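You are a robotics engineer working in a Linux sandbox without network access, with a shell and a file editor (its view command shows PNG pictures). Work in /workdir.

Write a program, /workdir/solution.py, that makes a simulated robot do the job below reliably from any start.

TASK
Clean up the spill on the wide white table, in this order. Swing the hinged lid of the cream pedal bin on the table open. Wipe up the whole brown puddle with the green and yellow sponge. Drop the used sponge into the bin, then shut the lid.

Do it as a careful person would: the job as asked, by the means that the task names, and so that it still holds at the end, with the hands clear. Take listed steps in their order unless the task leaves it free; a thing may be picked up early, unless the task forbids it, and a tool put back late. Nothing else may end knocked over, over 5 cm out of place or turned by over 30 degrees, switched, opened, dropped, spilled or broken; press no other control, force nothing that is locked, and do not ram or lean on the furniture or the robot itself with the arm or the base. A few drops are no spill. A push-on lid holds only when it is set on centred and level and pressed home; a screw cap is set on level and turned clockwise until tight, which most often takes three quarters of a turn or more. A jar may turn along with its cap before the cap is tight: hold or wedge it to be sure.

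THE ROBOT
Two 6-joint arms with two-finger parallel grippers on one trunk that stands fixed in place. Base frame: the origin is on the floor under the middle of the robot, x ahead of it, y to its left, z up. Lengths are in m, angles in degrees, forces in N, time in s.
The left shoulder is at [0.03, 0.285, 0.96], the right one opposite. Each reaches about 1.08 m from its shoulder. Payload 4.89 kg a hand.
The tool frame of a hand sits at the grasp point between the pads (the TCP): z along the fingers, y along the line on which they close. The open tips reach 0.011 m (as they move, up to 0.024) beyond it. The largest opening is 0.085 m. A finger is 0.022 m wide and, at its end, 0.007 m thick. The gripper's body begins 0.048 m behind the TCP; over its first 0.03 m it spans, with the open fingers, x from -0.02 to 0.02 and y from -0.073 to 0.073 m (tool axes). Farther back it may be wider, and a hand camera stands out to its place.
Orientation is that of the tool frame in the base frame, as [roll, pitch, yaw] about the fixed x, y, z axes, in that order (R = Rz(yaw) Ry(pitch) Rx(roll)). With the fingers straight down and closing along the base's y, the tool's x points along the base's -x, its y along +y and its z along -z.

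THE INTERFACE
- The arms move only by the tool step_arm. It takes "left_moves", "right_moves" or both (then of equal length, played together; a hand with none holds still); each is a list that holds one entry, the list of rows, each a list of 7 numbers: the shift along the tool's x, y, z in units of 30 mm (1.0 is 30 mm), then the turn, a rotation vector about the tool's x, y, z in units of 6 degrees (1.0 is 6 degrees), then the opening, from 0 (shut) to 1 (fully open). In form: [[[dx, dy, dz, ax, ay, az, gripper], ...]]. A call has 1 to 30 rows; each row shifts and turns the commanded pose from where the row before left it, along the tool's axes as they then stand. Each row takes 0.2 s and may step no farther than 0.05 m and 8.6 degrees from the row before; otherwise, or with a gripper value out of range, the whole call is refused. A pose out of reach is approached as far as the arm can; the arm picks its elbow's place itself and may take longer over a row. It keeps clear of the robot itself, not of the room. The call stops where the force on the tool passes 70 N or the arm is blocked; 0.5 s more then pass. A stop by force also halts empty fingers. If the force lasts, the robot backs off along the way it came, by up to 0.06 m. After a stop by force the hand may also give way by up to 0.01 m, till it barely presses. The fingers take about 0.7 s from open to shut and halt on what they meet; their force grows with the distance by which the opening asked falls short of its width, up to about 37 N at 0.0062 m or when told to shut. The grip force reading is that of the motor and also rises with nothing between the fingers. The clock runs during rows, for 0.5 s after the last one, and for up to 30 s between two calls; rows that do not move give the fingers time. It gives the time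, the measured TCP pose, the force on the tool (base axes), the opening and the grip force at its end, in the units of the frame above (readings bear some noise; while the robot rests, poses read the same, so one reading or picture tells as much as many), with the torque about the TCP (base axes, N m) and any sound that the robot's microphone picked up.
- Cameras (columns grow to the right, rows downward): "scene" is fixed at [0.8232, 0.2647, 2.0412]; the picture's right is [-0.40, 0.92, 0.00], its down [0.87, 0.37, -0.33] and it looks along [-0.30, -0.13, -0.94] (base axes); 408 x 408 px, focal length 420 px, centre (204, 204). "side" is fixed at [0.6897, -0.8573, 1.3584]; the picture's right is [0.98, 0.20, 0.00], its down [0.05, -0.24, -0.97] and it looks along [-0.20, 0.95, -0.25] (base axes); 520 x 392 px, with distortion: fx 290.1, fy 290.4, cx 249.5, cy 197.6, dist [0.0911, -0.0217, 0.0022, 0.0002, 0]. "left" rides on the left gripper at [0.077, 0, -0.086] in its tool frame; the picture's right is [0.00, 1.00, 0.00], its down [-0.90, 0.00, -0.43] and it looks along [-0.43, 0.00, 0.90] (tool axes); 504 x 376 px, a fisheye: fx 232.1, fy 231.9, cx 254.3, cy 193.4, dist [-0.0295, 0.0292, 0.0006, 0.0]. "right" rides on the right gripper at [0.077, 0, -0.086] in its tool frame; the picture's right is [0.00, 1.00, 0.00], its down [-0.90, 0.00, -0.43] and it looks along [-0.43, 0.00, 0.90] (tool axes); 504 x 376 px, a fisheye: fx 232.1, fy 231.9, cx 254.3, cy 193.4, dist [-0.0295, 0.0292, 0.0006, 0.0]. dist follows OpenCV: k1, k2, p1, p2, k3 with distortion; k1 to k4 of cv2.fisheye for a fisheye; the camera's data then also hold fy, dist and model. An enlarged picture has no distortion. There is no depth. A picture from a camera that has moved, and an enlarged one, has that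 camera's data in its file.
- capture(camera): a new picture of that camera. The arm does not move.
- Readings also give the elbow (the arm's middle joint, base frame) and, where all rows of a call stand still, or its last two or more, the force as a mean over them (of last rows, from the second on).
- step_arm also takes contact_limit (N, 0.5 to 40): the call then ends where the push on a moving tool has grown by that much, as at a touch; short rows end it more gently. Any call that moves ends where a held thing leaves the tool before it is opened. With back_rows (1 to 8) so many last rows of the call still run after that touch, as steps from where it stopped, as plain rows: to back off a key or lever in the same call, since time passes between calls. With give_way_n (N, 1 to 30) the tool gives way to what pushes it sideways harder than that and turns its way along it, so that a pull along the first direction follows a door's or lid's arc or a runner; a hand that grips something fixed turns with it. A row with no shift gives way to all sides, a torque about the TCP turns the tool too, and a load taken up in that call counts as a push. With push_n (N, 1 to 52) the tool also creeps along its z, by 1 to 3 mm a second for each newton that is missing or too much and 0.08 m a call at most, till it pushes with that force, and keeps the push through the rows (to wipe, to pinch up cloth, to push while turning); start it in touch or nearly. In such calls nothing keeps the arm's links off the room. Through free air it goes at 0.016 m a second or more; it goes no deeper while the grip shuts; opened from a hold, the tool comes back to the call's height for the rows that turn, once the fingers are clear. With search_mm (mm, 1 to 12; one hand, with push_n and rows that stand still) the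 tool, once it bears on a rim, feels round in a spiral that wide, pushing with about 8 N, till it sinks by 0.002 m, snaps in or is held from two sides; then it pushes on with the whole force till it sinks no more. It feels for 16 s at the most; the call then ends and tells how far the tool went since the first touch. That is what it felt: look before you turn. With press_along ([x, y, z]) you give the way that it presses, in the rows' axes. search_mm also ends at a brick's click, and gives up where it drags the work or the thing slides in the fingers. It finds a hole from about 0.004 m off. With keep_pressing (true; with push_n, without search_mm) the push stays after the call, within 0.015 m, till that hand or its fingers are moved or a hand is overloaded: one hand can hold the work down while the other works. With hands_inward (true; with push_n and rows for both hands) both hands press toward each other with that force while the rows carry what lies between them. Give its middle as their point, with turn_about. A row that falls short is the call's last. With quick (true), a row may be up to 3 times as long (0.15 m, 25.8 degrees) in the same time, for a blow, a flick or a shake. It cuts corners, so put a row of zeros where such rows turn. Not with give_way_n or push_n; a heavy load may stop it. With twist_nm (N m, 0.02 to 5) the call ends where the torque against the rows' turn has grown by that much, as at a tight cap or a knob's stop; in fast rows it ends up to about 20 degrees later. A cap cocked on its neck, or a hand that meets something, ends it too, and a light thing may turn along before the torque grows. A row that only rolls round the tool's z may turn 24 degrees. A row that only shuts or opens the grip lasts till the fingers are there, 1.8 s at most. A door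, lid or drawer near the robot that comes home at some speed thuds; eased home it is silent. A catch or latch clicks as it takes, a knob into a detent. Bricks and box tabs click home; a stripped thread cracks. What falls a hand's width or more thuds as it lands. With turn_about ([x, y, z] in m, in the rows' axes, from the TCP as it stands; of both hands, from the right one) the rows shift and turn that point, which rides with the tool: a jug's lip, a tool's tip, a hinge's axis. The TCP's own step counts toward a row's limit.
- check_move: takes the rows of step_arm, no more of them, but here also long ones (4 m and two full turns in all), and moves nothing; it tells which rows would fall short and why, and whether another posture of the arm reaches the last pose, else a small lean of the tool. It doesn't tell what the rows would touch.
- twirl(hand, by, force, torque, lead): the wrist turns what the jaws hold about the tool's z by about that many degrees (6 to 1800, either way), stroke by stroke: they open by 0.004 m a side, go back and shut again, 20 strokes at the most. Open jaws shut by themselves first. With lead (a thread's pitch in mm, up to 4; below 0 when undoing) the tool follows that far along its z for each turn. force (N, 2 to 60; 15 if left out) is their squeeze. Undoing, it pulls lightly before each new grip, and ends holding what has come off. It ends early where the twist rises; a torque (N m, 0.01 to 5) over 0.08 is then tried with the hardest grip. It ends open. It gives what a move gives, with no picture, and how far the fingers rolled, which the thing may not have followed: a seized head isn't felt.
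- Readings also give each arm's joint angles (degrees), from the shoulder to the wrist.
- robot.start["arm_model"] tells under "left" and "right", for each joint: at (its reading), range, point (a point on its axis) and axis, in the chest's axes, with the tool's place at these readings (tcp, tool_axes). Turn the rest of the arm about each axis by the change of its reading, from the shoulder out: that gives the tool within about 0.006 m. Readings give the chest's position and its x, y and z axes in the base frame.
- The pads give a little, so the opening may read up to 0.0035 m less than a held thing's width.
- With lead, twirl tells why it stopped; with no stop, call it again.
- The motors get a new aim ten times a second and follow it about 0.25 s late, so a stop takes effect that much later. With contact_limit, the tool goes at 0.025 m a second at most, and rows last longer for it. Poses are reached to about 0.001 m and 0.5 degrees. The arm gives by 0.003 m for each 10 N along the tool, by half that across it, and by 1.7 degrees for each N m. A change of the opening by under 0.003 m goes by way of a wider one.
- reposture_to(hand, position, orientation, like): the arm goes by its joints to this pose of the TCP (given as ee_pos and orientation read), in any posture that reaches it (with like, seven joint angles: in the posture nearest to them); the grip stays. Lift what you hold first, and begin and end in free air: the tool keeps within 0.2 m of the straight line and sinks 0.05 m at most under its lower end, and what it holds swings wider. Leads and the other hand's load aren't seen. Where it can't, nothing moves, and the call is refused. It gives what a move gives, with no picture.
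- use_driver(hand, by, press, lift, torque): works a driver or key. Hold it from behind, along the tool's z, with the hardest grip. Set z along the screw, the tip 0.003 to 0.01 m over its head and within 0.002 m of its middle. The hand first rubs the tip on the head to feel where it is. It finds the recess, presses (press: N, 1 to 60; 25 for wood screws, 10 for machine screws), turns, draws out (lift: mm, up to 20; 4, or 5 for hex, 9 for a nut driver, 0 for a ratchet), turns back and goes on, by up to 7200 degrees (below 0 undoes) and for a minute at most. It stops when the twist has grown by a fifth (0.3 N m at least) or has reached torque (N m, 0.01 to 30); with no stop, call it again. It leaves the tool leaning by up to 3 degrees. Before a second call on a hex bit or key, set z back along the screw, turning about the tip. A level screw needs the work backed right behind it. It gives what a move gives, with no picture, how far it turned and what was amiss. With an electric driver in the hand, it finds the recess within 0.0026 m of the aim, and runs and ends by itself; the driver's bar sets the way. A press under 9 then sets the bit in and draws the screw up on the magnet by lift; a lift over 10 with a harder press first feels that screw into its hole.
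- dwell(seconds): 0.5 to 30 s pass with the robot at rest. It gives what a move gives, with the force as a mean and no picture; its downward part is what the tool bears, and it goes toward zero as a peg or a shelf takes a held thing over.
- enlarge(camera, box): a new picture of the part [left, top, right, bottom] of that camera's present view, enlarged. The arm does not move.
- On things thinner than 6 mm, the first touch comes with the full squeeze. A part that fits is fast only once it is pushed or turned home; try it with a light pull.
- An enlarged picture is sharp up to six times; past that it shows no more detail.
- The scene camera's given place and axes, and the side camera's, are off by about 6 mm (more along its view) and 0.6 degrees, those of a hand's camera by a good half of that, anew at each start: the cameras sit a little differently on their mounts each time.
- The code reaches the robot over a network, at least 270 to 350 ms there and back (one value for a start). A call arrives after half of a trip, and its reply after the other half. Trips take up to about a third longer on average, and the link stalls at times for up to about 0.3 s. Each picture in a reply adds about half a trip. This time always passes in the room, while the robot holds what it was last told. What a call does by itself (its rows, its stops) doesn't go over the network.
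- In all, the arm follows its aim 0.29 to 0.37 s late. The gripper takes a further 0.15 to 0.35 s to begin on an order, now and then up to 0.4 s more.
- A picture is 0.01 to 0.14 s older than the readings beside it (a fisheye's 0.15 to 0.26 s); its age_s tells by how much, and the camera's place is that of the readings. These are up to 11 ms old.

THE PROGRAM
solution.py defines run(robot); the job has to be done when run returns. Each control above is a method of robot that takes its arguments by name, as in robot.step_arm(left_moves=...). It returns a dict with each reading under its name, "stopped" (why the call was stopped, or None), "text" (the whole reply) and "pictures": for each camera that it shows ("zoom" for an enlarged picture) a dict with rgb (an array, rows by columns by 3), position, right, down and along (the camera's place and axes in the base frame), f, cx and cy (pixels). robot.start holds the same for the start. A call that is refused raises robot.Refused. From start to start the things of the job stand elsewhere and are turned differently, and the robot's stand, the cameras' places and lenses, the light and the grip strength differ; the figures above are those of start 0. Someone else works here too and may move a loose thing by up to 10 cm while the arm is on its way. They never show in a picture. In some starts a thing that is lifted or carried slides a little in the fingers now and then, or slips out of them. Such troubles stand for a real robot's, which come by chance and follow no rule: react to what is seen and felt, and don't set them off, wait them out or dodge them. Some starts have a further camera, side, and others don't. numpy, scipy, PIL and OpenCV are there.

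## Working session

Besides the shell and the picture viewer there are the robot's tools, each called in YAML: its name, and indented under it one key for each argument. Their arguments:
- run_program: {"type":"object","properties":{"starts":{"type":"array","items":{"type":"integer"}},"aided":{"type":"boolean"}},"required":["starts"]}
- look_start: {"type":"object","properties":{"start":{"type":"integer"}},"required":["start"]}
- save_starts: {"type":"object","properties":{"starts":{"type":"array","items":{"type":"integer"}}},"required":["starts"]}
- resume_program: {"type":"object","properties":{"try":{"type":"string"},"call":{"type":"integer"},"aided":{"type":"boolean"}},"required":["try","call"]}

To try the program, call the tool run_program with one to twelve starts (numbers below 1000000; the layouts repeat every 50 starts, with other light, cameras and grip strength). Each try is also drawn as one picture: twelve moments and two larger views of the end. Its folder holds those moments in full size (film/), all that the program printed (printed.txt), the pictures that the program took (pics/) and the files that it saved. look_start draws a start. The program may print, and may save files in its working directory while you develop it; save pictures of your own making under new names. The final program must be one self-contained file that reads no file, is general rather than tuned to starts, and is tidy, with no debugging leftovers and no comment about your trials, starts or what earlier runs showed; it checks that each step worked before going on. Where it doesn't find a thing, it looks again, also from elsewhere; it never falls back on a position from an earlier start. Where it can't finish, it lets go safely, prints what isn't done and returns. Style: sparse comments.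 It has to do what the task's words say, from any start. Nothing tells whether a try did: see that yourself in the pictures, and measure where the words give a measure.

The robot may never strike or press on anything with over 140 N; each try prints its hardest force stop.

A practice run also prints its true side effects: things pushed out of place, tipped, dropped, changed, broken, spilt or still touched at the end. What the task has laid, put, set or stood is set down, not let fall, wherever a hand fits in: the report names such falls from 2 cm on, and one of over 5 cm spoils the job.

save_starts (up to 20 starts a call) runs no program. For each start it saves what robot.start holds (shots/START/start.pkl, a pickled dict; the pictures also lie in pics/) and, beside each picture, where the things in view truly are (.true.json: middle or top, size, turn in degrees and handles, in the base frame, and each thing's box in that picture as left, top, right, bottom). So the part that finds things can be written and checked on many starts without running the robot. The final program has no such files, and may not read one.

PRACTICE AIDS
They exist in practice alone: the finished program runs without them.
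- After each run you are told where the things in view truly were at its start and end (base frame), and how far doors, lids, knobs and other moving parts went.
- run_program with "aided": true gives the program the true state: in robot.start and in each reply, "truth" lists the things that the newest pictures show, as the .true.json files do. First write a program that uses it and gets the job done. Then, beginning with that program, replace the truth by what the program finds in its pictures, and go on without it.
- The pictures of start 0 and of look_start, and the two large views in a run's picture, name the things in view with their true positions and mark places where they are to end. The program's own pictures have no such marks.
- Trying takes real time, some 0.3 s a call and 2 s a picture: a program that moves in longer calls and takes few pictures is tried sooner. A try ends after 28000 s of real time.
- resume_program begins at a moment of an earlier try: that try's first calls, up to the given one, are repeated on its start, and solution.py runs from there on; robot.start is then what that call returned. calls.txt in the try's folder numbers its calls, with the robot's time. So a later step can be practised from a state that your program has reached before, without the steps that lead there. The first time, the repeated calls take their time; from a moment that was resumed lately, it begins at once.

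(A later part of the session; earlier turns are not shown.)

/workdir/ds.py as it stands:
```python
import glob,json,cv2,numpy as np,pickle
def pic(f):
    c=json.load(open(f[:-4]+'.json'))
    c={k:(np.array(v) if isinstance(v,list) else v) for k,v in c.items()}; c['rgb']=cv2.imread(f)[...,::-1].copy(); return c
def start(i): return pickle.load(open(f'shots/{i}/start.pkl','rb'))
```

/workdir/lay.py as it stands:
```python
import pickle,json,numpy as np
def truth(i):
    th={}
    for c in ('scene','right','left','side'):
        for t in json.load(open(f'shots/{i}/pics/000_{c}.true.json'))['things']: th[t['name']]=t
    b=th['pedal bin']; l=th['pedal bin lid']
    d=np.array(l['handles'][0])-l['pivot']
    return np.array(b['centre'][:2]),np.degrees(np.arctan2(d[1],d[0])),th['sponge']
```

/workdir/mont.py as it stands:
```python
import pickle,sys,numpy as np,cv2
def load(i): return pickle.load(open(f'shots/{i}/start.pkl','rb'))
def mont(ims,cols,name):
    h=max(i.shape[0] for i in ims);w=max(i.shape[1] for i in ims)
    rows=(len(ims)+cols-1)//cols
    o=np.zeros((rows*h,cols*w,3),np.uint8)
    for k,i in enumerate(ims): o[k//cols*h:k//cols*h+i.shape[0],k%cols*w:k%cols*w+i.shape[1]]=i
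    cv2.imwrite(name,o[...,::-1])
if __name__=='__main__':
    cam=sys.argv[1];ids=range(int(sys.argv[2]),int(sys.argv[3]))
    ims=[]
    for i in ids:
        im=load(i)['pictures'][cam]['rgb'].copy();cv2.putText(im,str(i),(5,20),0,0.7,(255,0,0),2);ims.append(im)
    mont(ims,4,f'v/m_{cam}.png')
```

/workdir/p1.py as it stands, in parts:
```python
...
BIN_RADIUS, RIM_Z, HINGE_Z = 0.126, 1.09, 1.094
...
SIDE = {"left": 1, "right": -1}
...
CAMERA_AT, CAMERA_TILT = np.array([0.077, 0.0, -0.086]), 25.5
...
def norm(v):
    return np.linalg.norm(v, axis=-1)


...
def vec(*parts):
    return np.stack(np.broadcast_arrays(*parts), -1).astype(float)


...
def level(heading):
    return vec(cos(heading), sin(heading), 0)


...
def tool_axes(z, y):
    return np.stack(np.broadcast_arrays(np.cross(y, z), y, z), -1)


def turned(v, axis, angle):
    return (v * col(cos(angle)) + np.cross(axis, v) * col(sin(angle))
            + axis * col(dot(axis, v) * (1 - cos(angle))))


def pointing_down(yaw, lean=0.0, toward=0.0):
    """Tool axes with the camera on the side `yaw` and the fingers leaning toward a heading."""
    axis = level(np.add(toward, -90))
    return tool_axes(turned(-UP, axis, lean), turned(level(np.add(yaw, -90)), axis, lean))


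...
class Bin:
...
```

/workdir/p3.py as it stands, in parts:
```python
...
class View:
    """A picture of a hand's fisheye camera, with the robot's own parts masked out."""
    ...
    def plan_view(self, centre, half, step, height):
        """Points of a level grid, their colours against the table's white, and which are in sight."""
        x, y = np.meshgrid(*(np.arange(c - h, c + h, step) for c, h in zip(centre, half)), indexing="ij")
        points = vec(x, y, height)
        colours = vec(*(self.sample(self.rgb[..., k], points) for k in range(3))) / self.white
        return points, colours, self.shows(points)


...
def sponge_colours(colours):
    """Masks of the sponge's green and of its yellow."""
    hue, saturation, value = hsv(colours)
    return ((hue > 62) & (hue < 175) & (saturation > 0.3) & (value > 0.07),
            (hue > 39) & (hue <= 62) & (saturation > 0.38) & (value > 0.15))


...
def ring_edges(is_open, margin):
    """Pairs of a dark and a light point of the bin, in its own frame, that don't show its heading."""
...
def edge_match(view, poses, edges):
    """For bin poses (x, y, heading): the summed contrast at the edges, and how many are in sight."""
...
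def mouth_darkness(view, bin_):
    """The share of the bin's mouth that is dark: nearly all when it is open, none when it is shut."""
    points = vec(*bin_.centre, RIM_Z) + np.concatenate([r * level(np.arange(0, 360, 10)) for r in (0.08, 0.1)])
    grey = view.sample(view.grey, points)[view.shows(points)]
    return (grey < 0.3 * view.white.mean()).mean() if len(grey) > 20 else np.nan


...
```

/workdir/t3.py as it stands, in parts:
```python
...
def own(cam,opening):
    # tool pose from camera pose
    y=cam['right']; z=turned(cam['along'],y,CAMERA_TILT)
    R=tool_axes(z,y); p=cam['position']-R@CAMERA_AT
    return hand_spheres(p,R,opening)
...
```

```bash
cd /workdir && cat p4.py dbg.py
```

```text
from p3 import *


# ---------------------------------------------------------------- the job

REST = {hand: (np.array([0.33, 0.58 * side, 1.3]), pointing_down(180 - 60 * side, 35, -60 * side))
        for hand, side in SIDE.items()}
LOOKOUTS = [(0.68, -0.3), (0.68, 0.0), (0.68, -0.6), (0.68, 0.3), (0.68, 0.6)]
OPENING_ANGLES = [0, 2, *np.arange(5, 82, 4), 84, 86.5, 88.5, LID_OPEN, LID_OPEN]
SHUTTING_ANGLES = [*np.arange(LID_OPEN, 60, -2.5), *np.arange(60, 5, -4), 5, 3.5, *np.arange(2.5, -1.6, -0.25)]


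class Job:
    def __init__(self, robot):
        self.arms = Arms(robot)
        self.holder = None  # the hand that holds the sponge
        self.sponge_width = SPONGE_WIDTH
        self.puddle = None
        self.bare_places = []
        self.wiping_rounds = 0
        self.let_go_over_bin = False
        self.bin = search_bin([self.view(hand) for hand in SIDE], 0.0)
        self.bin_is_known = False

    # Getting about.

    def room(self, hand):
        resting = whole_arm(OTHER[hand], joints_for(OTHER[hand], *REST[OTHER[hand]]))
        return Room(hand, self.bin, resting, self.arms.opening[hand], hand == self.holder)

    def check_grip(self):
        if self.holder and self.arms.reading[f"{self.holder}_grip_force"] < 1.5:
            self.holder = None
            raise Failed("the sponge is not in the fingers")

    def check(self, holds, complaint):
        self.check_grip()
        if not holds:
            raise Failed(complaint)

    def choose_hand(self, plan, hand=None):
        """The given hand, else the one with the better plan, and its best few choices."""
        plans = {side: choices for side in ([hand] if hand else SIDE) if (choices := plan(self.room(side)))}
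        self.check(plans, "the place is out of reach")
        hand = max(plans, key=lambda side: plans[side][0][0] - 0.2 * self.arms.is_at(side, REST[side]))
        return hand, [choice for _, choice in plans[hand][:60:20]]

    def travel(self, hand, goals):
        """Go round all obstacles to the first of the poses to which there is a way."""
        other_arm = whole_arm(OTHER[hand], self.arms.joints(OTHER[hand]))
        for goal in goals:
            spots = tuple(place[:2] for place in (self.arms.aim[hand][0], goal[0]) if place[2] < HOVER_Z + 0.1)
            room = replace(self.room(hand), other_arm=other_arm, work_spots=spots, lowest=HOVER_Z - 0.08)
            path = find_path(room, self.arms.joints(hand), joints_for(hand, *goal))
            if path:
                arrived = self.arms.follow_joints(hand, path) and self.arms.is_at(hand, goal)
                return self.check(arrived, f"the {hand} arm was stopped on its way")
        raise NoWay(f"the {hand} arm has no free way")

    def rest(self, *hands):
        for hand in hands:
            if not self.arms.is_at(hand, REST[hand]):
                self.travel(hand, [REST[hand]])

    def move(self, hand, *goals):
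        self.rest(OTHER[hand])
        self.travel(hand, goals)

    def set_height(self, hand, z, **options):
        return self.arms.shift(hand, (z - self.arms.aim[hand][0][2]) * UP, **options)

    def recover(self):
        """Open the empty hands and lift the hands off the table."""
        for hand in SIDE:
            if hand != self.holder:
                self.arms.grip(hand, FULL_OPENING)
            if self.arms.aim[hand][0][2] < HOVER_Z - 0.01:
                self.set_height(hand, HOVER_Z)

    # Looking.

    def view(self, hand):
        parts = [whole_arm(side, self.arms.joints(side)) for side in SIDE]
        if self.holder:
            parts.append(hand_spheres(*self.arms.pose(self.holder), 0, sponge=True))
        return View(self.arms.capture(hand), joined(parts))

    def look(self, target, near, along=-UP, right=None, hand=None):
        """Bring a camera over the target; gives its hand and its view."""
        hand, choices = self.choose_hand(
            lambda room: view_choices(room, self.arms.joints(room.hand), target, near, along, right),
            self.holder or hand)
        self.move(hand, *(view_pose(self.room(hand), target, choice) for choice in choices))
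        return hand, self.view(hand)

    def survey(self):
        """Views from where the hands are, then from all over the table."""
        for hand in ("right", "left"):
            yield self.view(hand)
        for place in LOOKOUTS:
            yield self.look(vec(*place, TABLE_Z), 0.5)[1]

    # The bin.

    def look_into_bin(self):
        """Look down on the bin and note whether its lid is open."""
        view = self.look(vec(*self.bin.centre, RIM_Z), 0.28)[1]
        darkness = mouth_darkness(view, self.bin)
        dbg('darkness', darkness)
        self.bin_is_known &= darkness < 0.15 or darkness > 0.85
        self.bin = replace(self.bin, angle=LID_OPEN if darkness > 0.5 else 0.0)
        return view

    def find_bin(self):
        if self.bin_is_known:
            return
        if self.holder:
            self.lay_sponge_down()
        self.rest("right", "left")
        views = [self.view(hand) for hand in SIDE]
        self.bin = search_bin(views, self.bin.angle)
        self.bare_places = bare_places(views, self.bin)
        dbgbin('rest', self.bin); dbg('bare', len(self.bare_places))
        views.append(self.look_into_bin())
        self.bin = orient_bin(views, self.bin)
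        dbgbin('top', self.bin)

        # Two close views, one upside down, cancel the error of the camera's mount.
        front = level(self.bin.heading)
        if self.bin.angle:
            sight = vec(*self.bin.centre, RIM_Z), 0.28, -UP
        else:
            sight = vec(*self.bin.centre, TAB_Z) + BIN_RADIUS * front, 0.2, -cos(28) * UP - sin(28) * front
        hand, first = self.look(*sight)
        second = self.look(*sight, right=-first.axes[0], hand=hand)[1]
        one, two = fit_bin(first, self.bin), fit_bin(second, self.bin)
        clarity = (support(first, one, heading_edges) + support(second, two, heading_edges)) / 2
        dbgbin('one', one, clarity); dbgbin('two', two)
        agreed = norm(one.centre - two.centre) < 0.025 and abs(one.heading - two.heading) < 8
        self.check(agreed and clarity > 0.25, "the bin was not made out")
        self.bin = Bin((one.centre + two.centre) / 2, (one.heading + two.heading) / 2, one.angle)
        self.bin_is_known = True
        dbgbin('mean', self.bin)

    def check_bin(self, hand):
        """See with a resting hand's camera that the bin still stands where it was measured."""
        view = self.view(hand)
        seen = fit_bin(view, self.bin)
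        dbgbin('watch', seen, support(view, seen, ring_edges))
        if norm(seen.centre - self.bin.centre) > 0.022 or support(view, seen, ring_edges) < 0.2:
            self.bin_is_known = False
            raise Failed("the bin is not where it was")

    def swing_lid(self, angle):
        shutting = angle == 0
        hand, (style, *_) = self.choose_hand(lambda room: lid_styles(room, shutting))
        dbg('lid', hand, style)

        def poses(angles, slack=0.0, back=0.0):
            return list(zip(*cage_poses(self.bin, style, shutting, np.array(angles), slack, back)[:2]))

        self.arms.grip(hand, FULL_OPENING if shutting else CAGE_OPENING)
        self.move(hand, *poses([self.bin.angle], 0.5, STAND_OFF))
        self.check_bin(OTHER[hand])
        swung = self.arms.follow(hand, poses([self.bin.angle], 0.5), step=0.005, contact_limit=3)
        if swung:
            self.arms.grip(hand, CAGE_OPENING)
            swung = self.arms.follow(hand, poses(SHUTTING_ANGLES if shutting else OPENING_ANGLES))
            dbg('swung', self.arms.reading[hand + '_ft_force'])
        if swung:
            self.bin = replace(self.bin, angle=angle)
            self.arms.follow(hand, poses([angle], 0.5), step=0.012)
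        self.arms.shift(hand, -STAND_OFF * self.arms.aim[hand][1][:, 2], step=0.012)
        self.arms.grip(hand, FULL_OPENING)
        self.bin_is_known = swung
        self.check(swung, "the hand met something at the lid")

    def set_lid(self, angle):
        self.find_bin()
        if self.bin.angle != angle:
            self.swing_lid(angle)
            self.look_into_bin()
        self.bin_is_known &= self.bin.angle == angle
        self.check(self.bin_is_known, "the lid did not follow the hand")

    # The sponge.

    def seek_sponge(self):
        return next(filter(None, map(find_sponge, self.survey())), None)

    def pick_sponge(self, sponge, purpose, hand=None):
        """Take the sponge with a hand that also has a plan for its purpose."""
        def plan(room):
            uses = purpose(room)
            return uses and [(score + uses[0][0], choice) for score, choice in grasp_choices(room, sponge)]

        self.check(sponge, "the sponge was not found")
        hand, (choice, *_) = self.choose_hand(plan, hand)
        dbg('grasp', hand, choice, sponge.centre, round(sponge.heading), sponge.width)
        self.move(hand, grasp_pose(sponge, choice, HOVER_Z))
        for z, options in ((TABLE_Z + sponge.height + 0.05, {}), (GRASP_Z, {"step": 0.005, "contact_limit": 3})):
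            seen = find_sponge(self.view(hand))
            dbg('seen', seen and (seen.centre, round(seen.heading), seen.width))
            self.check(seen and seen.is_like(sponge), "the sponge is not where it was")
            sponge = seen
            self.arms.follow(hand, [grasp_pose(sponge, choice, self.arms.aim[hand][0][2])])
            self.check(self.set_height(hand, z, **options), "the hand met something over the sponge")
        self.arms.grip(hand, SQUEEZE * sponge.width)
        self.holder, self.sponge_width, self.let_go_over_bin = hand, sponge.width, False
        self.check(self.set_height(hand, HOVER_Z, step=0.025), "the sponge could not be lifted")
        dbg('held', self.arms.reading[hand + '_grip_force'], self.arms.reading[hand + '_opening'])

    def touch_table(self, place, axes):
        """Bring the held sponge down on the table; False if it does not stand out of the fingers."""
        self.move(self.holder, (vec(*place[:2], HOVER_Z), axes))
        self.check(self.set_height(self.holder, GRASP_Z + 0.03), "the hand met something over the table")
        touched = not self.set_height(self.holder, GRASP_Z - 0.004, step=0.002, contact_limit=1.5)
        self.check_grip()
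        dbg('touch', touched, self.arms.aim[self.holder][0])
        return touched

    def release(self):
        self.holder = None
        self.recover()

    def lay_sponge_down(self, taker=None):
        spot = laying_place(self.bare_places, self.room(self.holder), taker and self.room(taker))
        self.check(spot, "there is no place to lay the sponge down")
        self.touch_table(*spot)
        self.release()

    def carry_to_bin(self, least_score):
        """Bring the sponge over the mouth; False if this hand has no good way there."""
        choices = drop_choices(self.room(self.holder))
        dbg('drop', self.holder, choices and choices[0][1], choices and choices[0][0])
        try:
            self.move(self.holder, *(drop_pose(self.bin, choice)
                                     for score, choice in choices[:60:20] if score > least_score))
        except NoWay:
            return False
        return True

    # The puddle.

    def measure_puddle(self):
        for view in self.survey():
            rough = find_puddle(view, self.bin)
            if rough is not None:
                close = find_puddle(self.look(vec(*rough.mean(0), TABLE_Z), 0.3)[1], self.bin)
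                if close is not None and norm(close.mean(0) - rough.mean(0)) < 0.04:
                    dbg('puddle', rough.mean(0), len(rough), close.mean(0), len(close))
                    return close if len(close) > 0.85 * len(rough) else np.vstack([rough, close])
        raise Failed("the puddle was not found")

    def wipe(self, spots):
        """Wipe over the spots and back; later rounds go closer to the bin."""
        def plan(room):
            gap = 0.002 - 0.005 * min(self.wiping_rounds, 3)
            return wiping_choices(room, self.arms.joints(room.hand), spots, self.sponge_width, gap)

        if not self.holder:
            self.pick_sponge(self.seek_sponge(), plan)
        hand, ((path, axes), *_) = self.choose_hand(plan, self.holder)
        self.check_bin(OTHER[hand])
        if not self.touch_table(path[0], axes):
            self.release()
            raise Failed("the sponge has slid up between the fingers")
        path[:, 2] = self.arms.aim[hand][0][2]
        self.wiping_rounds += 1
        finished = self.arms.follow(hand, [(point, axes) for point in path[1:]], push_n=WIPE_FORCE)
        dbg('wiped', finished, len(path), self.arms.aim[hand][0], self.arms.reading[hand + '_grip_force'])
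        self.check(self.set_height(hand, HOVER_Z) and finished, "the wiping was stopped")

    def leftovers(self):
        target = vec(*self.puddle.mean(0), TABLE_Z)
        away = level(bearing(target - vec(*self.bin.centre, 0)))
        for tilt in (0, 25):
            spots = wet_spots(self.look(target, 0.32, -cos(tilt) * UP - sin(tilt) * away)[1], self.puddle, self.bin)
            dbg('wet', None if spots is None else len(spots))
            if spots is not None:
                return spots
        raise Failed("the puddle's place is out of sight")

    # The steps. Each can be called again after it has failed.

    def open_lid(self):
        self.set_lid(LID_OPEN)

    def wipe_puddle(self):
        self.set_lid(LID_OPEN)
        if self.puddle is None:
            self.puddle = self.measure_puddle()
        spots = self.leftovers() if self.wiping_rounds else self.puddle
        for _ in range(3):
            if len(spots):
                self.wipe(spots)
                spots = self.leftovers()
        if len(spots):
            self.lay_sponge_down()
            raise Failed("some of the puddle is left")

    def discard_sponge(self):
        self.set_lid(LID_OPEN)
        if not self.holder:
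            if sponge_in_bin(self.look_into_bin(), self.bin):
                return
            sponge = self.seek_sponge()
            if sponge is None and self.let_go_over_bin:  # it lies in the dark of the bin
                return
            self.pick_sponge(sponge, drop_choices)
        if not self.carry_to_bin(least_score=0.2):
            taker = OTHER[self.holder]
            self.lay_sponge_down(taker)
            self.pick_sponge(self.seek_sponge(), drop_choices, taker)
            self.check(self.carry_to_bin(least_score=-np.inf), "the bin's mouth is out of reach")
        self.check_bin(OTHER[self.holder])
        self.release()
        self.let_go_over_bin = True
        self.check(sponge_in_bin(self.look_into_bin(), self.bin), "the sponge is not seen in the bin")

    def shut_lid(self):
        self.set_lid(0.0)

    def clear_hands(self):
        if self.holder:
            self.lay_sponge_down()
        self.rest(*SIDE)

    def insist(self, name, step, attempts):
        for attempt in range(attempts):
            try:
                self.recover()
                step()
                return True
            except (Failed, self.arms.robot.Refused) as reason:
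                print(f"While {name}: {reason}.")
        return False


def run(robot):
    job = Job(robot)
    steps = [("opening the lid", job.open_lid, 5), ("wiping up the puddle", job.wipe_puddle, 10),
             ("dropping the sponge into the bin", job.discard_sponge, 8), ("shutting the lid", job.shut_lid, 5)]
    while steps and job.insist(*steps[0]):
        steps.pop(0)
    undone = [name for name, _, _ in steps]
    if not job.insist("clearing the hands", job.clear_hands, 3):
        undone.append("clearing the hands")
    print(f"Not done: {', '.join(undone)}." if undone else "All done.")
np.set_printoptions(precision=3, suppress=True, linewidth=200)
TRUE = {}
def dbg(*a):
    print(round(TRUE['arms'].reading['t']) if 'arms' in TRUE else '', *a)
def dbgbin(tag, b, share=None):
    if 'c' in TRUE:
        dbg(tag, ((b.centre - TRUE['c']) * 1000).round(1), round((b.heading - TRUE['th'] + 180) % 360 - 180, 1), b.angle, '' if share is None else round(share, 2))
    else:
        dbg(tag, b.centre, round(b.heading, 1), b.angle, '' if share is None else round(share, 2))
_init = Arms.__init__
def _init2(self, robot):
    _init(self, robot); TRUE['arms'] = self
    tr = robot.start.get('truth')
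    if tr:
        tr = {t['name']: t for t in (tr['things'] if isinstance(tr, dict) else tr)}
        TRUE['c'] = np.array(tr['pedal bin']['centre'][:2]); l = tr['pedal bin lid']
        TRUE['th'] = float(bearing(np.array(l['handles'][0]) - l['pivot']))
Arms.__init__ = _init2
_follow = Arms.follow
def _follow2(self, *a, **k):
    ok = _follow(self, *a, **k)
    for l in self.reading['text'].split('\n'):
        if 'heard' in l: dbg('   ', l[:150])
    if not ok: dbg('    stop:', str(self.reading['stopped'])[:110])
    return ok
Arms.follow = _follow2
```

```bash
cd /workdir && ls runs && ls runs/010_start34 runs/010_start34/pics && cat runs/010_start34/printed.txt && cat t3.py chk.py ed.py mock.py
```

```text
003_start37
004_start14
005_start4
006_start4
007_start15
007_start27
007_start30
007_start5
008_start15
008_start32
008_start34
008_start5
008_start8
008_start9
009_start27
009_start34
010_start3
010_start33
010_start34
010_start37
runs/010_start34:
calls.txt
film
film.png
pics
printed.txt
solution.py

runs/010_start34/pics:
000_left.json
000_left.png
000_right.json
000_right.png
000_scene.json
000_scene.png
000_side.json
000_side.png
001_left.json
001_left.png
002_right.json
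002_right.png
006_left.json
006_left.png
007_right.json
007_right.png
011_left.json
011_left.png
013_left.json
013_left.png
017_left.json
017_left.png
022_right.json
022_right.png
032_left.json
032_left.png
033_right.json
033_right.png
036_left.json
036_left.png
037_right.json
037_right.png
043_right.json
043_right.png
046_right.json
046_right.png
052_left.json
052_left.png
063_right.json
063_right.png
071_right.json
071_right.png
078_left.json
078_left.png
081_left.json
081_left.png
090_right.json
090_right.png
093_left.json
093_left.png
096_right.json
096_right.png
107_left.json
107_left.png
12 rest [1. 0.] 0.3 0.0 
12 bare 79
19 darkness 0.0
19 top [1. 0.] 0.3 0.0 
31 one [-1.3  0. ] 0.2 0.0 0.55
31 two [-1.5 -5.7] -0.3 0.0 
31 mean [-1.4 -2.8] -0.1 0.0 
31 lid left [-41.85  -39.119  15.417  -2.385  -0.66   -0.396]
42 watch [-3.5 -6.9] -0.0 0.0 0.53
52 swung [0.8, -0.5, -0.1]
63 darkness 1.0
72 puddle [ 0.658 -0.032] 1819 [ 0.659 -0.027] 2343
72 grasp right [-140.108    0.      46.97 ] [ 0.655 -0.31 ] 40 0.06
89 seen (array([ 0.655, -0.309]), 37, 0.06)
92 seen (array([ 0.653, -0.309]), 37, 0.06)
101 held 5.5 0.0437
101 watch [0.2 5.6] 0.2 90.0 0.65
110     stop: stopped in row 14 (right hand): the force on the tool changed by as much as was asked; the commanded pose now 
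110 touch True [ 0.673 -0.079  0.783]
123 wiped True 59 [ 0.673 -0.079  0.78 ] 6.8
128 wet 0
128 drop right [  0.015 185.924   0.008  27.226  65.061  26.827] -0.3416979153157216
142     stop: stopped in row 14 (right hand): the force on the tool changed by as much as was asked; the commanded pose now 
142 touch True [ 0.614 -0.222  0.783]
146 grasp left [-140.179    0.     180.   ] [ 0.612 -0.223] 40 0.06
168 seen (array([ 0.607, -0.227]), 40, 0.06)
171 seen (array([ 0.607, -0.228]), 221, 0.06)
180 held 5.7 0.0441
180 drop left [   0.    -166.24    -0.    -175.602    0.    -162.105] 0.9999974032411656
192 watch [ -3.3 -13.7] -0.1 90.0 0.32
194     heard: thud, thud
198 darkness 1.0
198 lid left [-41.314 -45.27   15.363   3.023  -2.436  -0.792]
206 watch [ -2.6 -13.3] -0.8 90.0 0.24
223 swung [0.3, -1.2, -0.2]
234 darkness 0.0
All done.
from p3 import *
from ds import *
from lay import truth
from mont import mont
import time,glob
np.set_printoptions(precision=3,suppress=True,linewidth=200)
def wrap(a,m=360): return (a+m/2)%m-m/2
def own(cam,opening):
    # tool pose from camera pose
    y=cam['right']; z=turned(cam['along'],y,CAMERA_TILT)
    R=tool_axes(z,y); p=cam['position']-R@CAMERA_AT
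    return hand_spheres(p,R,opening)
def draw(v,b,sc=2):
    im=cv2.resize(np.clip(v.rgb*(0.6+0.4*v.usable[...,None])+(1-v.usable[...,None])*[50,0,0],0,255).astype(np.uint8),None,fx=sc,fy=sc)
    e=np.concatenate([ring_edges(b.angle>0,0.002),heading_edges(b.angle>0,0.002)],1)
    r,t,z=np.moveaxis(e,-1,0); P=vec(b.centre[0]+r*cos(b.heading)-t*sin(b.heading),b.centre[1]+r*sin(b.heading)+t*cos(b.heading),z)
    seen=(v.shows(P)&~behind_bin(P,v.eye,b.centre)).all(0)
    for k,c in ((0,(255,0,0)),(1,(0,160,255))):
        for u in (v.pixel(P[k][seen])+.5)*sc: cv2.circle(im,(int(u[0]),int(u[1])),1,c,-1)
    return im
if __name__=='__main__':
  ims=[]
  for s in (30,5,15,27):
    c,th,_=truth(s)
    fs=sorted(glob.glob(f'runs/007_start{s}/pics/0[0-9][0-9]_[lr]*.png'))
    fs=[f for f in fs if '/000' not in f]
    for k,f in enumerate(fs):
        cam=pic(f); ang=90. if k in (2,3) else 0.
        v=View(cam,own(cam,0.04 if k in(1,2) else 0.085))
        t=time.time(); b,share=fit_bin(v,Bin(c+[0.008,-0.006],th+(4 if ang==0 else 0),ang))
        b2,share2=fit_bin(v,Bin(c+[0.008,-0.006],th+180,ang))
        print(s,k,((b.centre-c)*1000).round(1),round(wrap(b.heading-th),1),round(share,2),'wrong',round(share2,2),'dark',round(mouth_darkness(v,b),2),sponge_in_bin(v,b),'%.1f'%(time.time()-t))
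        if k in (0,3): ims.append(draw(v,b,1.5))
  mont(ims[:4],2,'v/m.png'); mont(ims[4:],2,'v/m2.png')
"""Per run: puddle before, after-wipe view, in-bin view, last view, film end."""
from t3 import *
import sys,os,json
def tool(cam):
    y=cam['right']; z=turned(cam['along'],y,CAMERA_TILT); R=tool_axes(z,y); return cam['position']-R@CAMERA_AT,R
def plan(v,c,half=0.15):
    P,C,seen=v.plan_view(c,(half,half),2*half/260,TABLE_Z); return np.clip(C[::-1,::-1]*200,0,255).astype(np.uint8)[:260,:260]
def crop(im): return cv2.resize(im[:330,87:417],(260,260),interpolation=cv2.INTER_AREA)
def row(d):
    fs=sorted(f for f in glob.glob(d+'/pics/*.png') if f.endswith(('left.png','right.png')))
    cams=[pic(f) for f in fs]; V=[View(c,own(c,0.085)) for c in cams]
    far=Bin(np.array([5.,5.]),0.)
    pc=next(p for p in (find_puddle(v,far) for v in V[:2]) if p is not None).mean(0)
    T=vec(*pc,TABLE_Z)
    def off(v,deg): 
        w=T-v.eye; w/=norm(w); return norm(w-turned(v.axes[2],v.axes[0],deg))
    before=[v for v in V if off(v,14)<0.06]; after=[v for v in V if off(v,30)<0.06 and norm(T-v.eye)<0.52]
    tops=[v for v in V if v.eye[2]>1.3 and norm(turned(v.axes[2],v.axes[0],14)+UP)<0.3]
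    ims=[plan(before[0] if before else V[1],pc),plan(after[-1],pc) if after else np.zeros((260,260,3),np.uint8)]
    inb=tops[-2].rgb; ims+=[crop((255*(inb/255)**0.45).astype(np.uint8)),crop(tops[-1].rgb.astype(np.uint8))]
    last=cv2.imread(sorted(glob.glob(d+'/film/*.png'))[-1])[...,::-1]; ims.append(cv2.resize(last,(260,260),interpolation=cv2.INTER_AREA))
    ims=[np.ascontiguousarray(i) for i in ims]
    cv2.putText(ims[0],os.path.basename(d),(4,16),0,0.55,(200,0,0),2); return ims
if __name__=='__main__': mont(sum([row(d) for d in sys.argv[1:]],[]),5,'v/m.png')
class Ed:
    def __init__(s,f): s.f=f; s.t=open(f).read()
    def sub(s,a,b):
        assert s.t.count(a)==1,(s.t.count(a),a)
        s.t=s.t.replace(a,b); return s
    def __enter__(s): return s
    def __exit__(s,e,*a):
        if e is None: open(s.f,'w').write(s.t)
"""Kinematic mock: planning only, true places instead of vision."""
import sys,time,importlib,subprocess
import numpy as np
src=''
import re
for f in ('p1.py','p2.py','p3.py','p4.py'):
    src+=re.sub(r'^from p\d import \*\n','',open(f).read(),flags=re.M)+'\n'
import types
S=types.ModuleType('S'); sys.modules['S']=S; exec(src,S.__dict__)
from S import *
from ds import start
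from lay import truth
np.set_printoptions(precision=2,suppress=True,linewidth=200)
class Robot:
    class Refused(Exception): pass
    def __init__(s,i,W):
        st=start(i); s.W=W; s.t=0; s.rows=0
        s.pose={h:(np.array(st[h+'_ee_pos']),Rotation.from_euler('xyz',st[h+'_orientation'],degrees=True).as_matrix()) for h in SIDE}
        s.op={h:0.085 for h in SIDE}; s.hold=None; s.start=s.read(); s.worst=(9,None); s.ease=(9,); s.minx=9
    def read(s,stopped=None):
        r={'stopped':stopped,'text':'','t':s.t}
        for h in SIDE:
            p,R=s.pose[h]; q=joints_for(h,p,R); assert not np.isnan(q).any()
            r.update({h+'_ee_pos':p,h+'_orientation':Rotation.from_matrix(R).as_euler('xyz',degrees=True),h+'_opening':s.op[h],h+'_joint angles':np.insert(q,2,0),h+'_grip_force':6*(s.hold==h),h+'_ft_force':0})
        return r
    def step_arm(s,left_moves=None,right_moves=None,contact_limit=None,push_n=None):
        h='left' if left_moves else 'right'; rows=(left_moves or right_moves)[0]; W=s.W; job=W['job']
        assert len(rows)<=30
        s.t+=0.9
        for r in rows:
            p,R=s.pose[h]; r=np.array(r); assert norm(r[:3])*.03<=.05 and norm(r[3:6])*6<=8.6 and 0<=r[6]<=1
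            p=p+R@r[:3]*.03; R=R@Rotation.from_rotvec(r[3:6]*6,degrees=True).as_matrix(); s.pose[h]=p,R; s.t+=.2; s.op[h]=r[6]*.085
            q=joints_for(h,p,R); s.ease=min(s.ease,(round(float(posture_ease(q)),2),round(s.t),h[0],tuple(q.round().astype(int).tolist())))
            if s.op[h]<0.05 and p[2]<0.79 and not s.hold: s.hold=h
            if s.hold==h and s.op[h]>0.08:
                s.hold=None
                if p[2]>1: W['in']=True
                else: W['sponge']=Sponge(p[:2],float(bearing(R[:,0])),.06,.032)
            if s.hold==h: s.minx=min(s.minx,p[0])
            if push_n: W['wiped']=True
            if W['travel']:
                o=whole_arm(OTHER[h],joints_for(OTHER[h],*s.pose[OTHER[h]])); c,rad=joined([whole_arm(h,q),hand_spheres(p,R,s.op[h],sponge=s.hold==h)]); a=arm_spheres(h,q)
                c,rad=joined(a+[hand_spheres(p,R,s.op[h],sponge=s.hold==h)])
                g=min((replace(W['bin'],angle=job.bin.angle).distance(c)-rad).min(),gap_between((c,rad),o))
                if g<s.worst[0]: s.worst=(round(float(g),3),round(s.t))
            if contact_limit==1.5 and p[2]<0.782: return s.read('touch')
        return s.read()
def trial(i,B,sp,pc,verbose=False):
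    W={'bin':B,'sponge':sp,'in':False,'wiped':False,'travel':False}; log=[]
    S.dbg=lambda *a: log.append(a+(round(W['job'].arms.reading['t']),)); S.dbgbin=lambda *a:None
    class V: pass
    def view(self,hand):
        W['job']=self; v=V(); p,R=self.arms.pose(hand); v.axes=[R[:,1]]; return v
    S.Job.view=view
    S.search_bin=lambda v,a: replace(B,angle=a); S.orient_bin=S.fit_bin=lambda v,g: g; S.support=lambda *a:.6
    S.mouth_darkness=lambda v,b: float(b.angle>0); S.sponge_in_bin=lambda v,b: W['in']; S.find_sponge=lambda v: W['sponge']
    g=vec(*np.meshgrid(np.arange(-.06,.06,.004),np.arange(-.06,.06,.004))).reshape(-1,2); pud=pc+g[norm(g/[.056,.052])<1]
    G=vec(*np.meshgrid(np.arange(.535,.72,.04),np.arange(-.42,.43,.04))).reshape(-1,2); S.bare_places=lambda v,b: G[(norm(G-pc)>.125)&(norm(G-B.centre)>.2)]
    S.find_puddle=lambda v,b: pud; S.wet_spots=lambda v,p,b: pud[:0] if W['wiped'] else pud
    if not hasattr(S,'_fj'): S._fj=S.Arms.follow_joints; S._fp=S.find_path
    def fj(self,h,path):
        W['travel']=True; r=S._fj(self,h,path); W['travel']=False; return r
    S.Arms.follow_joints=fj; slow=[0,0]
    def fp(*a):
        t=time.time(); r=S._fp(*a); slow[0]=max(slow[0],time.time()-t); slow[1]+=r is None; return r
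    S.find_path=fp; out=[]
    S.print=lambda s: out.append(s)
    R=Robot(i,W); t=time.time(); S.run(R)
    hands=''.join(l[1][0] for l in log if l[0] in('lid','grasp','drop'))
    drop=[round(float(l[3]),2) if len(l[2]) else None for l in log if l[0]=='drop']
    print(i,B.centre,round(B.heading),hands,drop,'sim',round(R.t),'cpu',round(time.time()-t),'slow %.1f nopath %d'%tuple(slow),'gap',R.worst,R.ease,'minx %.2f'%R.minx,out,flush=True)
    if verbose: [print('   ',*l) for l in log]
def layout(i):
    import t2
    c,th,sp=truth(i); k=np.array(sp['corners']); e=max([k[1]-k[0],k[2]-k[1]],key=norm); B=Bin(c,th)
    return B,Sponge(np.array(sp['centre'][:2]),float(bearing(e)),.06,.032),t2.find_puddle(t2.views(start(i))['right'],B).mean(0)
if __name__=='__main__':
    for i in eval(sys.argv[1]): trial(i,*layout(i),verbose=len(sys.argv)>2)
```

```bash
cd /workdir && head -c 5000 runs/010_start34/calls.txt; echo; cat runs/010_start34/pics/$(ls runs/010_start34/pics | grep json | sed -n 12p); nproc; free -g
```

```text
1 0.2 s capture
2 0.7 s capture
3 7.5 s step_arm
4 12.0 s step_arm
5 12.3 s capture
6 12.8 s capture
7 19.3 s step_arm
8 19.6 s capture
9 24.1 s step_arm
10 24.4 s capture
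11 31.1 s step_arm
12 31.4 s capture
13 36.8 s step_arm
14 41.8 s step_arm
15 42.2 s capture
16 45.6 s step_arm
17 52.0 s step_arm
18 53.3 s step_arm
19 55.2 s step_arm
20 57.1 s step_arm
21 62.7 s step_arm
22 63.0 s capture
23 63.5 s capture
24 72.0 s step_arm
25 72.3 s capture
26 72.9 s capture
27 81.8 s step_arm
28 84.7 s step_arm
29 88.8 s step_arm
30 89.1 s capture
31 90.5 s step_arm
32 92.0 s step_arm
33 92.3 s capture
34 93.7 s step_arm
35 96.8 s step_arm
36 98.9 s step_arm
37 101.2 s step_arm
38 101.8 s capture
39 104.3 s step_arm
40 106.0 s step_arm
41 109.6 s step_arm
42 116.5 s step_arm
43 123.0 s step_arm
44 124.8 s step_arm
45 127.5 s step_arm
46 127.8 s capture
47 137.0 s step_arm
48 138.7 s step_arm
49 142.3 s step_arm
50 144.2 s step_arm
51 146.0 s step_arm
52 146.3 s capture
53 155.4 s step_arm
54 158.1 s step_arm
55 165.6 s step_arm
56 167.7 s step_arm
57 168.0 s capture
58 169.4 s step_arm
59 170.9 s step_arm
60 171.2 s capture
61 172.6 s step_arm
62 175.7 s step_arm
63 178.0 s step_arm
64 180.3 s step_arm
65 189.2 s step_arm
66 191.8 s step_arm
67 192.1 s capture
68 194.3 s step_arm
69 198.2 s step_arm
70 198.5 s capture
71 205.8 s step_arm
72 206.2 s capture
73 209.8 s step_arm
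74 212.1 s step_arm
75 219.0 s step_arm
76 222.9 s step_arm
77 224.1 s step_arm
78 226.0 s step_arm
79 228.1 s step_arm
80 234.1 s step_arm
81 234.4 s capture
82 238.5 s step_arm

{"position": [0.2741, -0.6771, 1.3263], "right": [-0.8674, 0.4977, 0.0008], "down": [0.2454, 0.4263, 0.8707], "along": [0.433, 0.7553, -0.4918], "f": 232.1, "cx": 254.3, "cy": 193.4, "fy": 231.9, "dist": [-0.0295, 0.0292, 0.0006, 0.0], "model": "fisheye", "age_s": 0.208}2
               total        used        free      shared  buff/cache   available
Mem:               3           0           3           0           0           3
Swap:              0           0           0
```

```bash
cd /workdir && cat > t10.py <<'E'
from t3 import *
import os
ims=[]
for d in sorted(glob.glob('runs/009*')+glob.glob('runs/010*')):
    s=int(d.split('start')[1]); c,th,_=truth(s%50)
    for f in sorted(glob.glob(d+'/pics/*_[lr]*.png')):
        cam=pic(f); v=View(cam,own(cam,0.085))
        T=vec(*c,RIM_Z); w=T-v.eye
        if norm(w)<0.5 and norm(w/norm(w)-turned(v.axes[2],v.axes[0],14))<0.06:
            b=Bin(c,th,90.)
            dk=mouth_darkness(v,b)
            if dk>0.5:
                points, colours, seen = v.plan_view(c, (0.11, 0.11), 0.002, RIM_Z)
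                inside = seen & (norm(points[..., :2] - c) < 0.105)
                bl=cv2.GaussianBlur(colours, (0, 0), 1.5) * 8 + 0.02
                g,y=sponge_colours(bl)
                print(f,round(dk,2),((g|y)&inside).sum(),(g&inside).sum(),np.median(colours[inside],0)*v.white)
                im=np.clip(bl*255,0,255).astype(np.uint8); m=np.zeros_like(im); m[g&inside]=(0,255,0); m[y&inside]=(255,255,0)
                ims.append(cv2.resize(np.hstack([im,m]),None,fx=1.5,fy=1.5))
mont(ims,4,'v/m.png')
E
python3 t10.py
```

```text
runs/009_start27/pics/036_left.png 1.0 0 0 [20.025 19.49  18.979]
runs/009_start27/pics/075_left.png 1.0 483 483 [19.116 20.524 18.02 ]
runs/009_start34/pics/030_left.png 1.0 35 35 [1.733 1.417 1.142]
runs/009_start34/pics/032_left.png 1.0 57 52 [2.    1.732 1.418]
runs/010_start3/pics/037_left.png 1.0 0 0 [21.    21.819 22.723]
runs/010_start3/pics/080_left.png 1.0 676 672 [22.906 25.728 24.427]
runs/010_start33/pics/031_left.png 1.0 77 77 [6.522 6.371 5.995]
runs/010_start33/pics/094_left.png 1.0 960 954 [5.247 5.893 4.989]
runs/010_start34/pics/032_left.png 1.0 81 81 [2.089 1.831 1.491]
runs/010_start34/pics/093_left.png 1.0 279 246 [2.328 1.992 1.343]
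runs/010_start37/pics/031_left.png 1.0 32 32 [6.052 6.621 6.31 ]
runs/010_start37/pics/075_left.png 1.0 764 759 [6.003 6.69  5.984]
```

View /workdir/v/m.png

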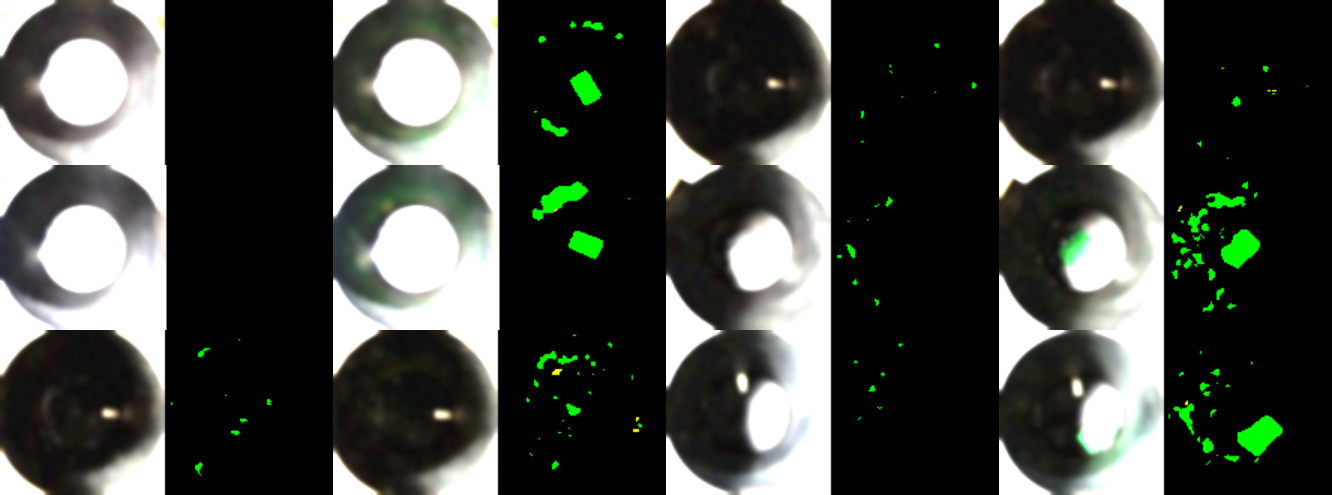

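```bash
cd /workdir && cat > t11.py <<'E'
from t3 import *
import os
REST = {hand: (np.array([0.33, 0.58 * side, 1.3]), pointing_down(180 - 60 * side, 35, -60 * side)) for hand, side in SIDE.items()}
def tool(cam):
    y=cam['right']; z=turned(cam['along'],y,CAMERA_TILT); R=tool_axes(z,y); return cam['position']-R@CAMERA_AT,R
for d in sorted(glob.glob('runs/009*')+glob.glob('runs/010*')):
    s=int(d.split('start')[1]); c,th,_=truth(s%50)
    last={}
    for f in sorted(glob.glob(d+'/pics/*_[lr]*.png')):
        cam=pic(f); h='left' if 'left' in f else 'right'
        p,R=tool(cam)
        if norm(p-REST[h][0])>0.01: continue
        v=View(cam,own(cam,0.085))
        out=[]
        for edges in (ring_edges(False,0.005)[:,:90],):
            near=np.arange(-0.14,0.141,0.004)
            poses=vec(*np.meshgrid(c[0]+near,c[1]+near),0).reshape(-1,3)
            t=time.time(); sc,n=edge_match(v,poses,edges); t=time.time()-t
            b=sc.argmax(); out.append(f'best {(poses[b,:2]-c)*1000} {sc[b]:.1f}/{n[b]}')
            there=norm(poses[:,:2]-c)<0.02
            out.append(f'gain {sc.max()-sc[there].max():.1f}')
            for sh in (0.03,0.05,0.1):
                g=[sc.max()-sc[norm(poses[:,:2]-c-sh*level(a)[:2])<0.02].max() for a in range(0,360,30)]
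                out.append(f'{sh}: {min(g):.1f} {np.median(g):.1f}')
        print(f[5:],round(float(norm(v.eye[:2]-c)),2),*out,sep=' | ')
E
python3 t11.py
```

```text
010_start3/pics/007_left.png | 0.61 | best [ 8. -4.] 27.4/45 | gain 0.0 | 0.03: 2.4 10.1 | 0.05: 21.7 25.9 | 0.1: 23.7 25.7
010_start3/pics/008_right.png | 0.96 | best [ 0. -4.] 29.7/48 | gain 0.0 | 0.03: 1.3 8.6 | 0.05: 15.0 22.6 | 0.1: 23.6 28.2
010_start3/pics/024_left.png | 0.61 | best [ 8. -4.] 26.7/45 | gain 0.0 | 0.03: 2.7 9.6 | 0.05: 21.5 24.9 | 0.1: 22.4 24.5
010_start3/pics/038_right.png | 0.96 | best [ 0. -8.] 30.6/48 | gain 0.0 | 0.03: 0.9 6.5 | 0.05: 8.7 12.4 | 0.1: 17.7 22.0
010_start3/pics/042_right.png | 0.96 | best [ 4. -8.] 29.5/48 | gain 0.0 | 0.03: 0.0 5.9 | 0.05: 6.4 17.7 | 0.1: 18.7 24.6
010_start3/pics/058_left.png | 0.61 | best [4. 0.] 26.9/45 | gain 0.0 | 0.03: 5.4 12.1 | 0.05: 15.3 20.7 | 0.1: 18.7 24.1
010_start3/pics/074_left.png | 0.61 | best [8. 0.] 28.5/45 | gain 0.0 | 0.03: 4.6 12.5 | 0.05: 15.8 21.8 | 0.1: 20.2 24.1
010_start3/pics/085_left.png | 0.61 | best [4. 0.] 27.0/45 | gain 0.0 | 0.03: 5.7 12.0 | 0.05: 16.5 20.5 | 0.1: 18.9 24.1
010_start33/pics/007_left.png | 0.54 | best [ 4. -4.] 30.7/46 | gain 0.0 | 0.03: 5.3 15.2 | 0.05: 24.1 30.5 | 0.1: 25.9 30.7
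010_start33/pics/008_right.png | 0.99 | best [0. 0.] 26.1/40 | gain 0.0 | 0.03: 2.5 6.3 | 0.05: 17.8 19.8 | 0.1: 20.5 26.9
010_start33/pics/020_right.png | 0.99 | best [0. 0.] 26.0/40 | gain 0.0 | 0.03: 2.1 6.2 | 0.05: 17.8 19.8 | 0.1: 20.3 26.8
010_start33/pics/032_right.png | 0.99 | best [-4.  0.] 27.6/40 | gain 0.0 | 0.03: 2.0 7.9 | 0.05: 13.3 19.8 | 0.1: 19.4 25.2
010_start33/pics/053_left.png | 0.54 | best [ 4. -4.] 33.7/46 | gain 0.0 | 0.03: 6.2 16.1 | 0.05: 17.3 25.1 | 0.1: 22.1 29.8
010_start33/pics/091_right.png | 0.99 | best [-4.  0.] 28.4/40 | gain 0.0 | 0.03: 1.2 7.3 | 0.05: 13.6 20.9 | 0.1: 19.7 24.9
010_start33/pics/097_right.png | 0.99 | best [-4.  0.] 28.2/40 | gain 0.0 | 0.03: 1.2 6.9 | 0.05: 13.2 20.3 | 0.1: 19.5 25.2
010_start34/pics/006_left.png | 0.39 | best [0. 4.] 25.1/42 | gain 0.0 | 0.03: 9.3 17.8 | 0.05: 21.5 25.2 | 0.1: 23.1 24.5
010_start34/pics/007_right.png | 1.21 | best [ -8. -12.] 18.8/37 | gain 0.0 | 0.03: 0.0 4.4 | 0.05: 6.1 12.6 | 0.1: 11.2 19.9
010_start34/pics/022_right.png | 1.21 | best [ -8. -12.] 18.7/37 | gain 0.0 | 0.03: 0.0 4.4 | 0.05: 6.0 12.3 | 0.1: 10.5 19.2
010_start34/pics/033_right.png | 1.21 | best [-8. -8.] 20.6/37 | gain 0.0 | 0.03: 0.0 4.0 | 0.05: 5.2 13.6 | 0.1: 9.8 19.4
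010_start34/pics/037_right.png | 1.21 | best [-12. -12.] 21.4/37 | gain 0.0 | 0.03: 0.0 4.8 | 0.05: 1.9 13.2 | 0.1: 8.7 19.7
010_start34/pics/052_left.png | 0.39 | best [4. 4.] 26.7/42 | gain 0.0 | 0.03: 9.0 14.2 | 0.05: 18.2 19.8 | 0.1: 21.6 24.3
010_start34/pics/090_right.png | 1.21 | best [ -8. -12.] 20.3/37 | gain 0.0 | 0.03: 0.0 4.7 | 0.05: 4.5 13.8 | 0.1: 12.2 20.0
010_start34/pics/096_right.png | 1.21 | best [ -8. -12.] 19.6/37 | gain 0.0 | 0.03: 0.0 4.5 | 0.05: 4.0 13.1 | 0.1: 12.0 19.3
010_start37/pics/007_left.png | 0.49 | best [4. 0.] 25.6/44 | gain 0.0 | 0.03: 5.4 11.2 | 0.05: 22.2 25.6 | 0.1: 21.8 24.7
010_start37/pics/008_right.png | 1.12 | best [ 4. 12.] 30.3/43 | gain 0.0 | 0.03: 0.0 6.8 | 0.05: 12.4 15.5 | 0.1: 23.0 29.3
010_start37/pics/022_right.png | 1.12 | best [ 4. 12.] 30.2/43 | gain 0.0 | 0.03: 0.0 7.2 | 0.05: 12.6 15.6 | 0.1: 23.6 29.7
010_start37/pics/033_right.png | 1.12 | best [ 4. 12.] 30.5/43 | gain 0.0 | 0.03: 0.0 6.0 | 0.05: 7.9 11.2 | 0.1: 13.7 20.0
010_start37/pics/037_right.png | 1.12 | best [ 4. 12.] 29.7/43 | gain 0.0 | 0.03: 0.0 5.5 | 0.05: 8.2 14.5 | 0.1: 18.0 23.6
010_start37/pics/053_left.png | 0.49 | best [4. 4.] 25.8/44 | gain 0.0 | 0.03: 4.4 12.0 | 0.05: 11.9 17.0 | 0.1: 18.3 22.7
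010_start37/pics/069_left.png | 0.49 | best [4. 4.] 25.6/44 | gain 0.0 | 0.03: 4.2 12.0 | 0.05: 12.1 18.0 | 0.1: 19.3 23.4
010_start37/pics/079_right.png | 1.12 | best [ 8. 12.] 29.2/43 | gain 0.0 | 0.03: 0.0 5.3 | 0.05: 6.5 10.1 | 0.1: 12.8 19.0
```

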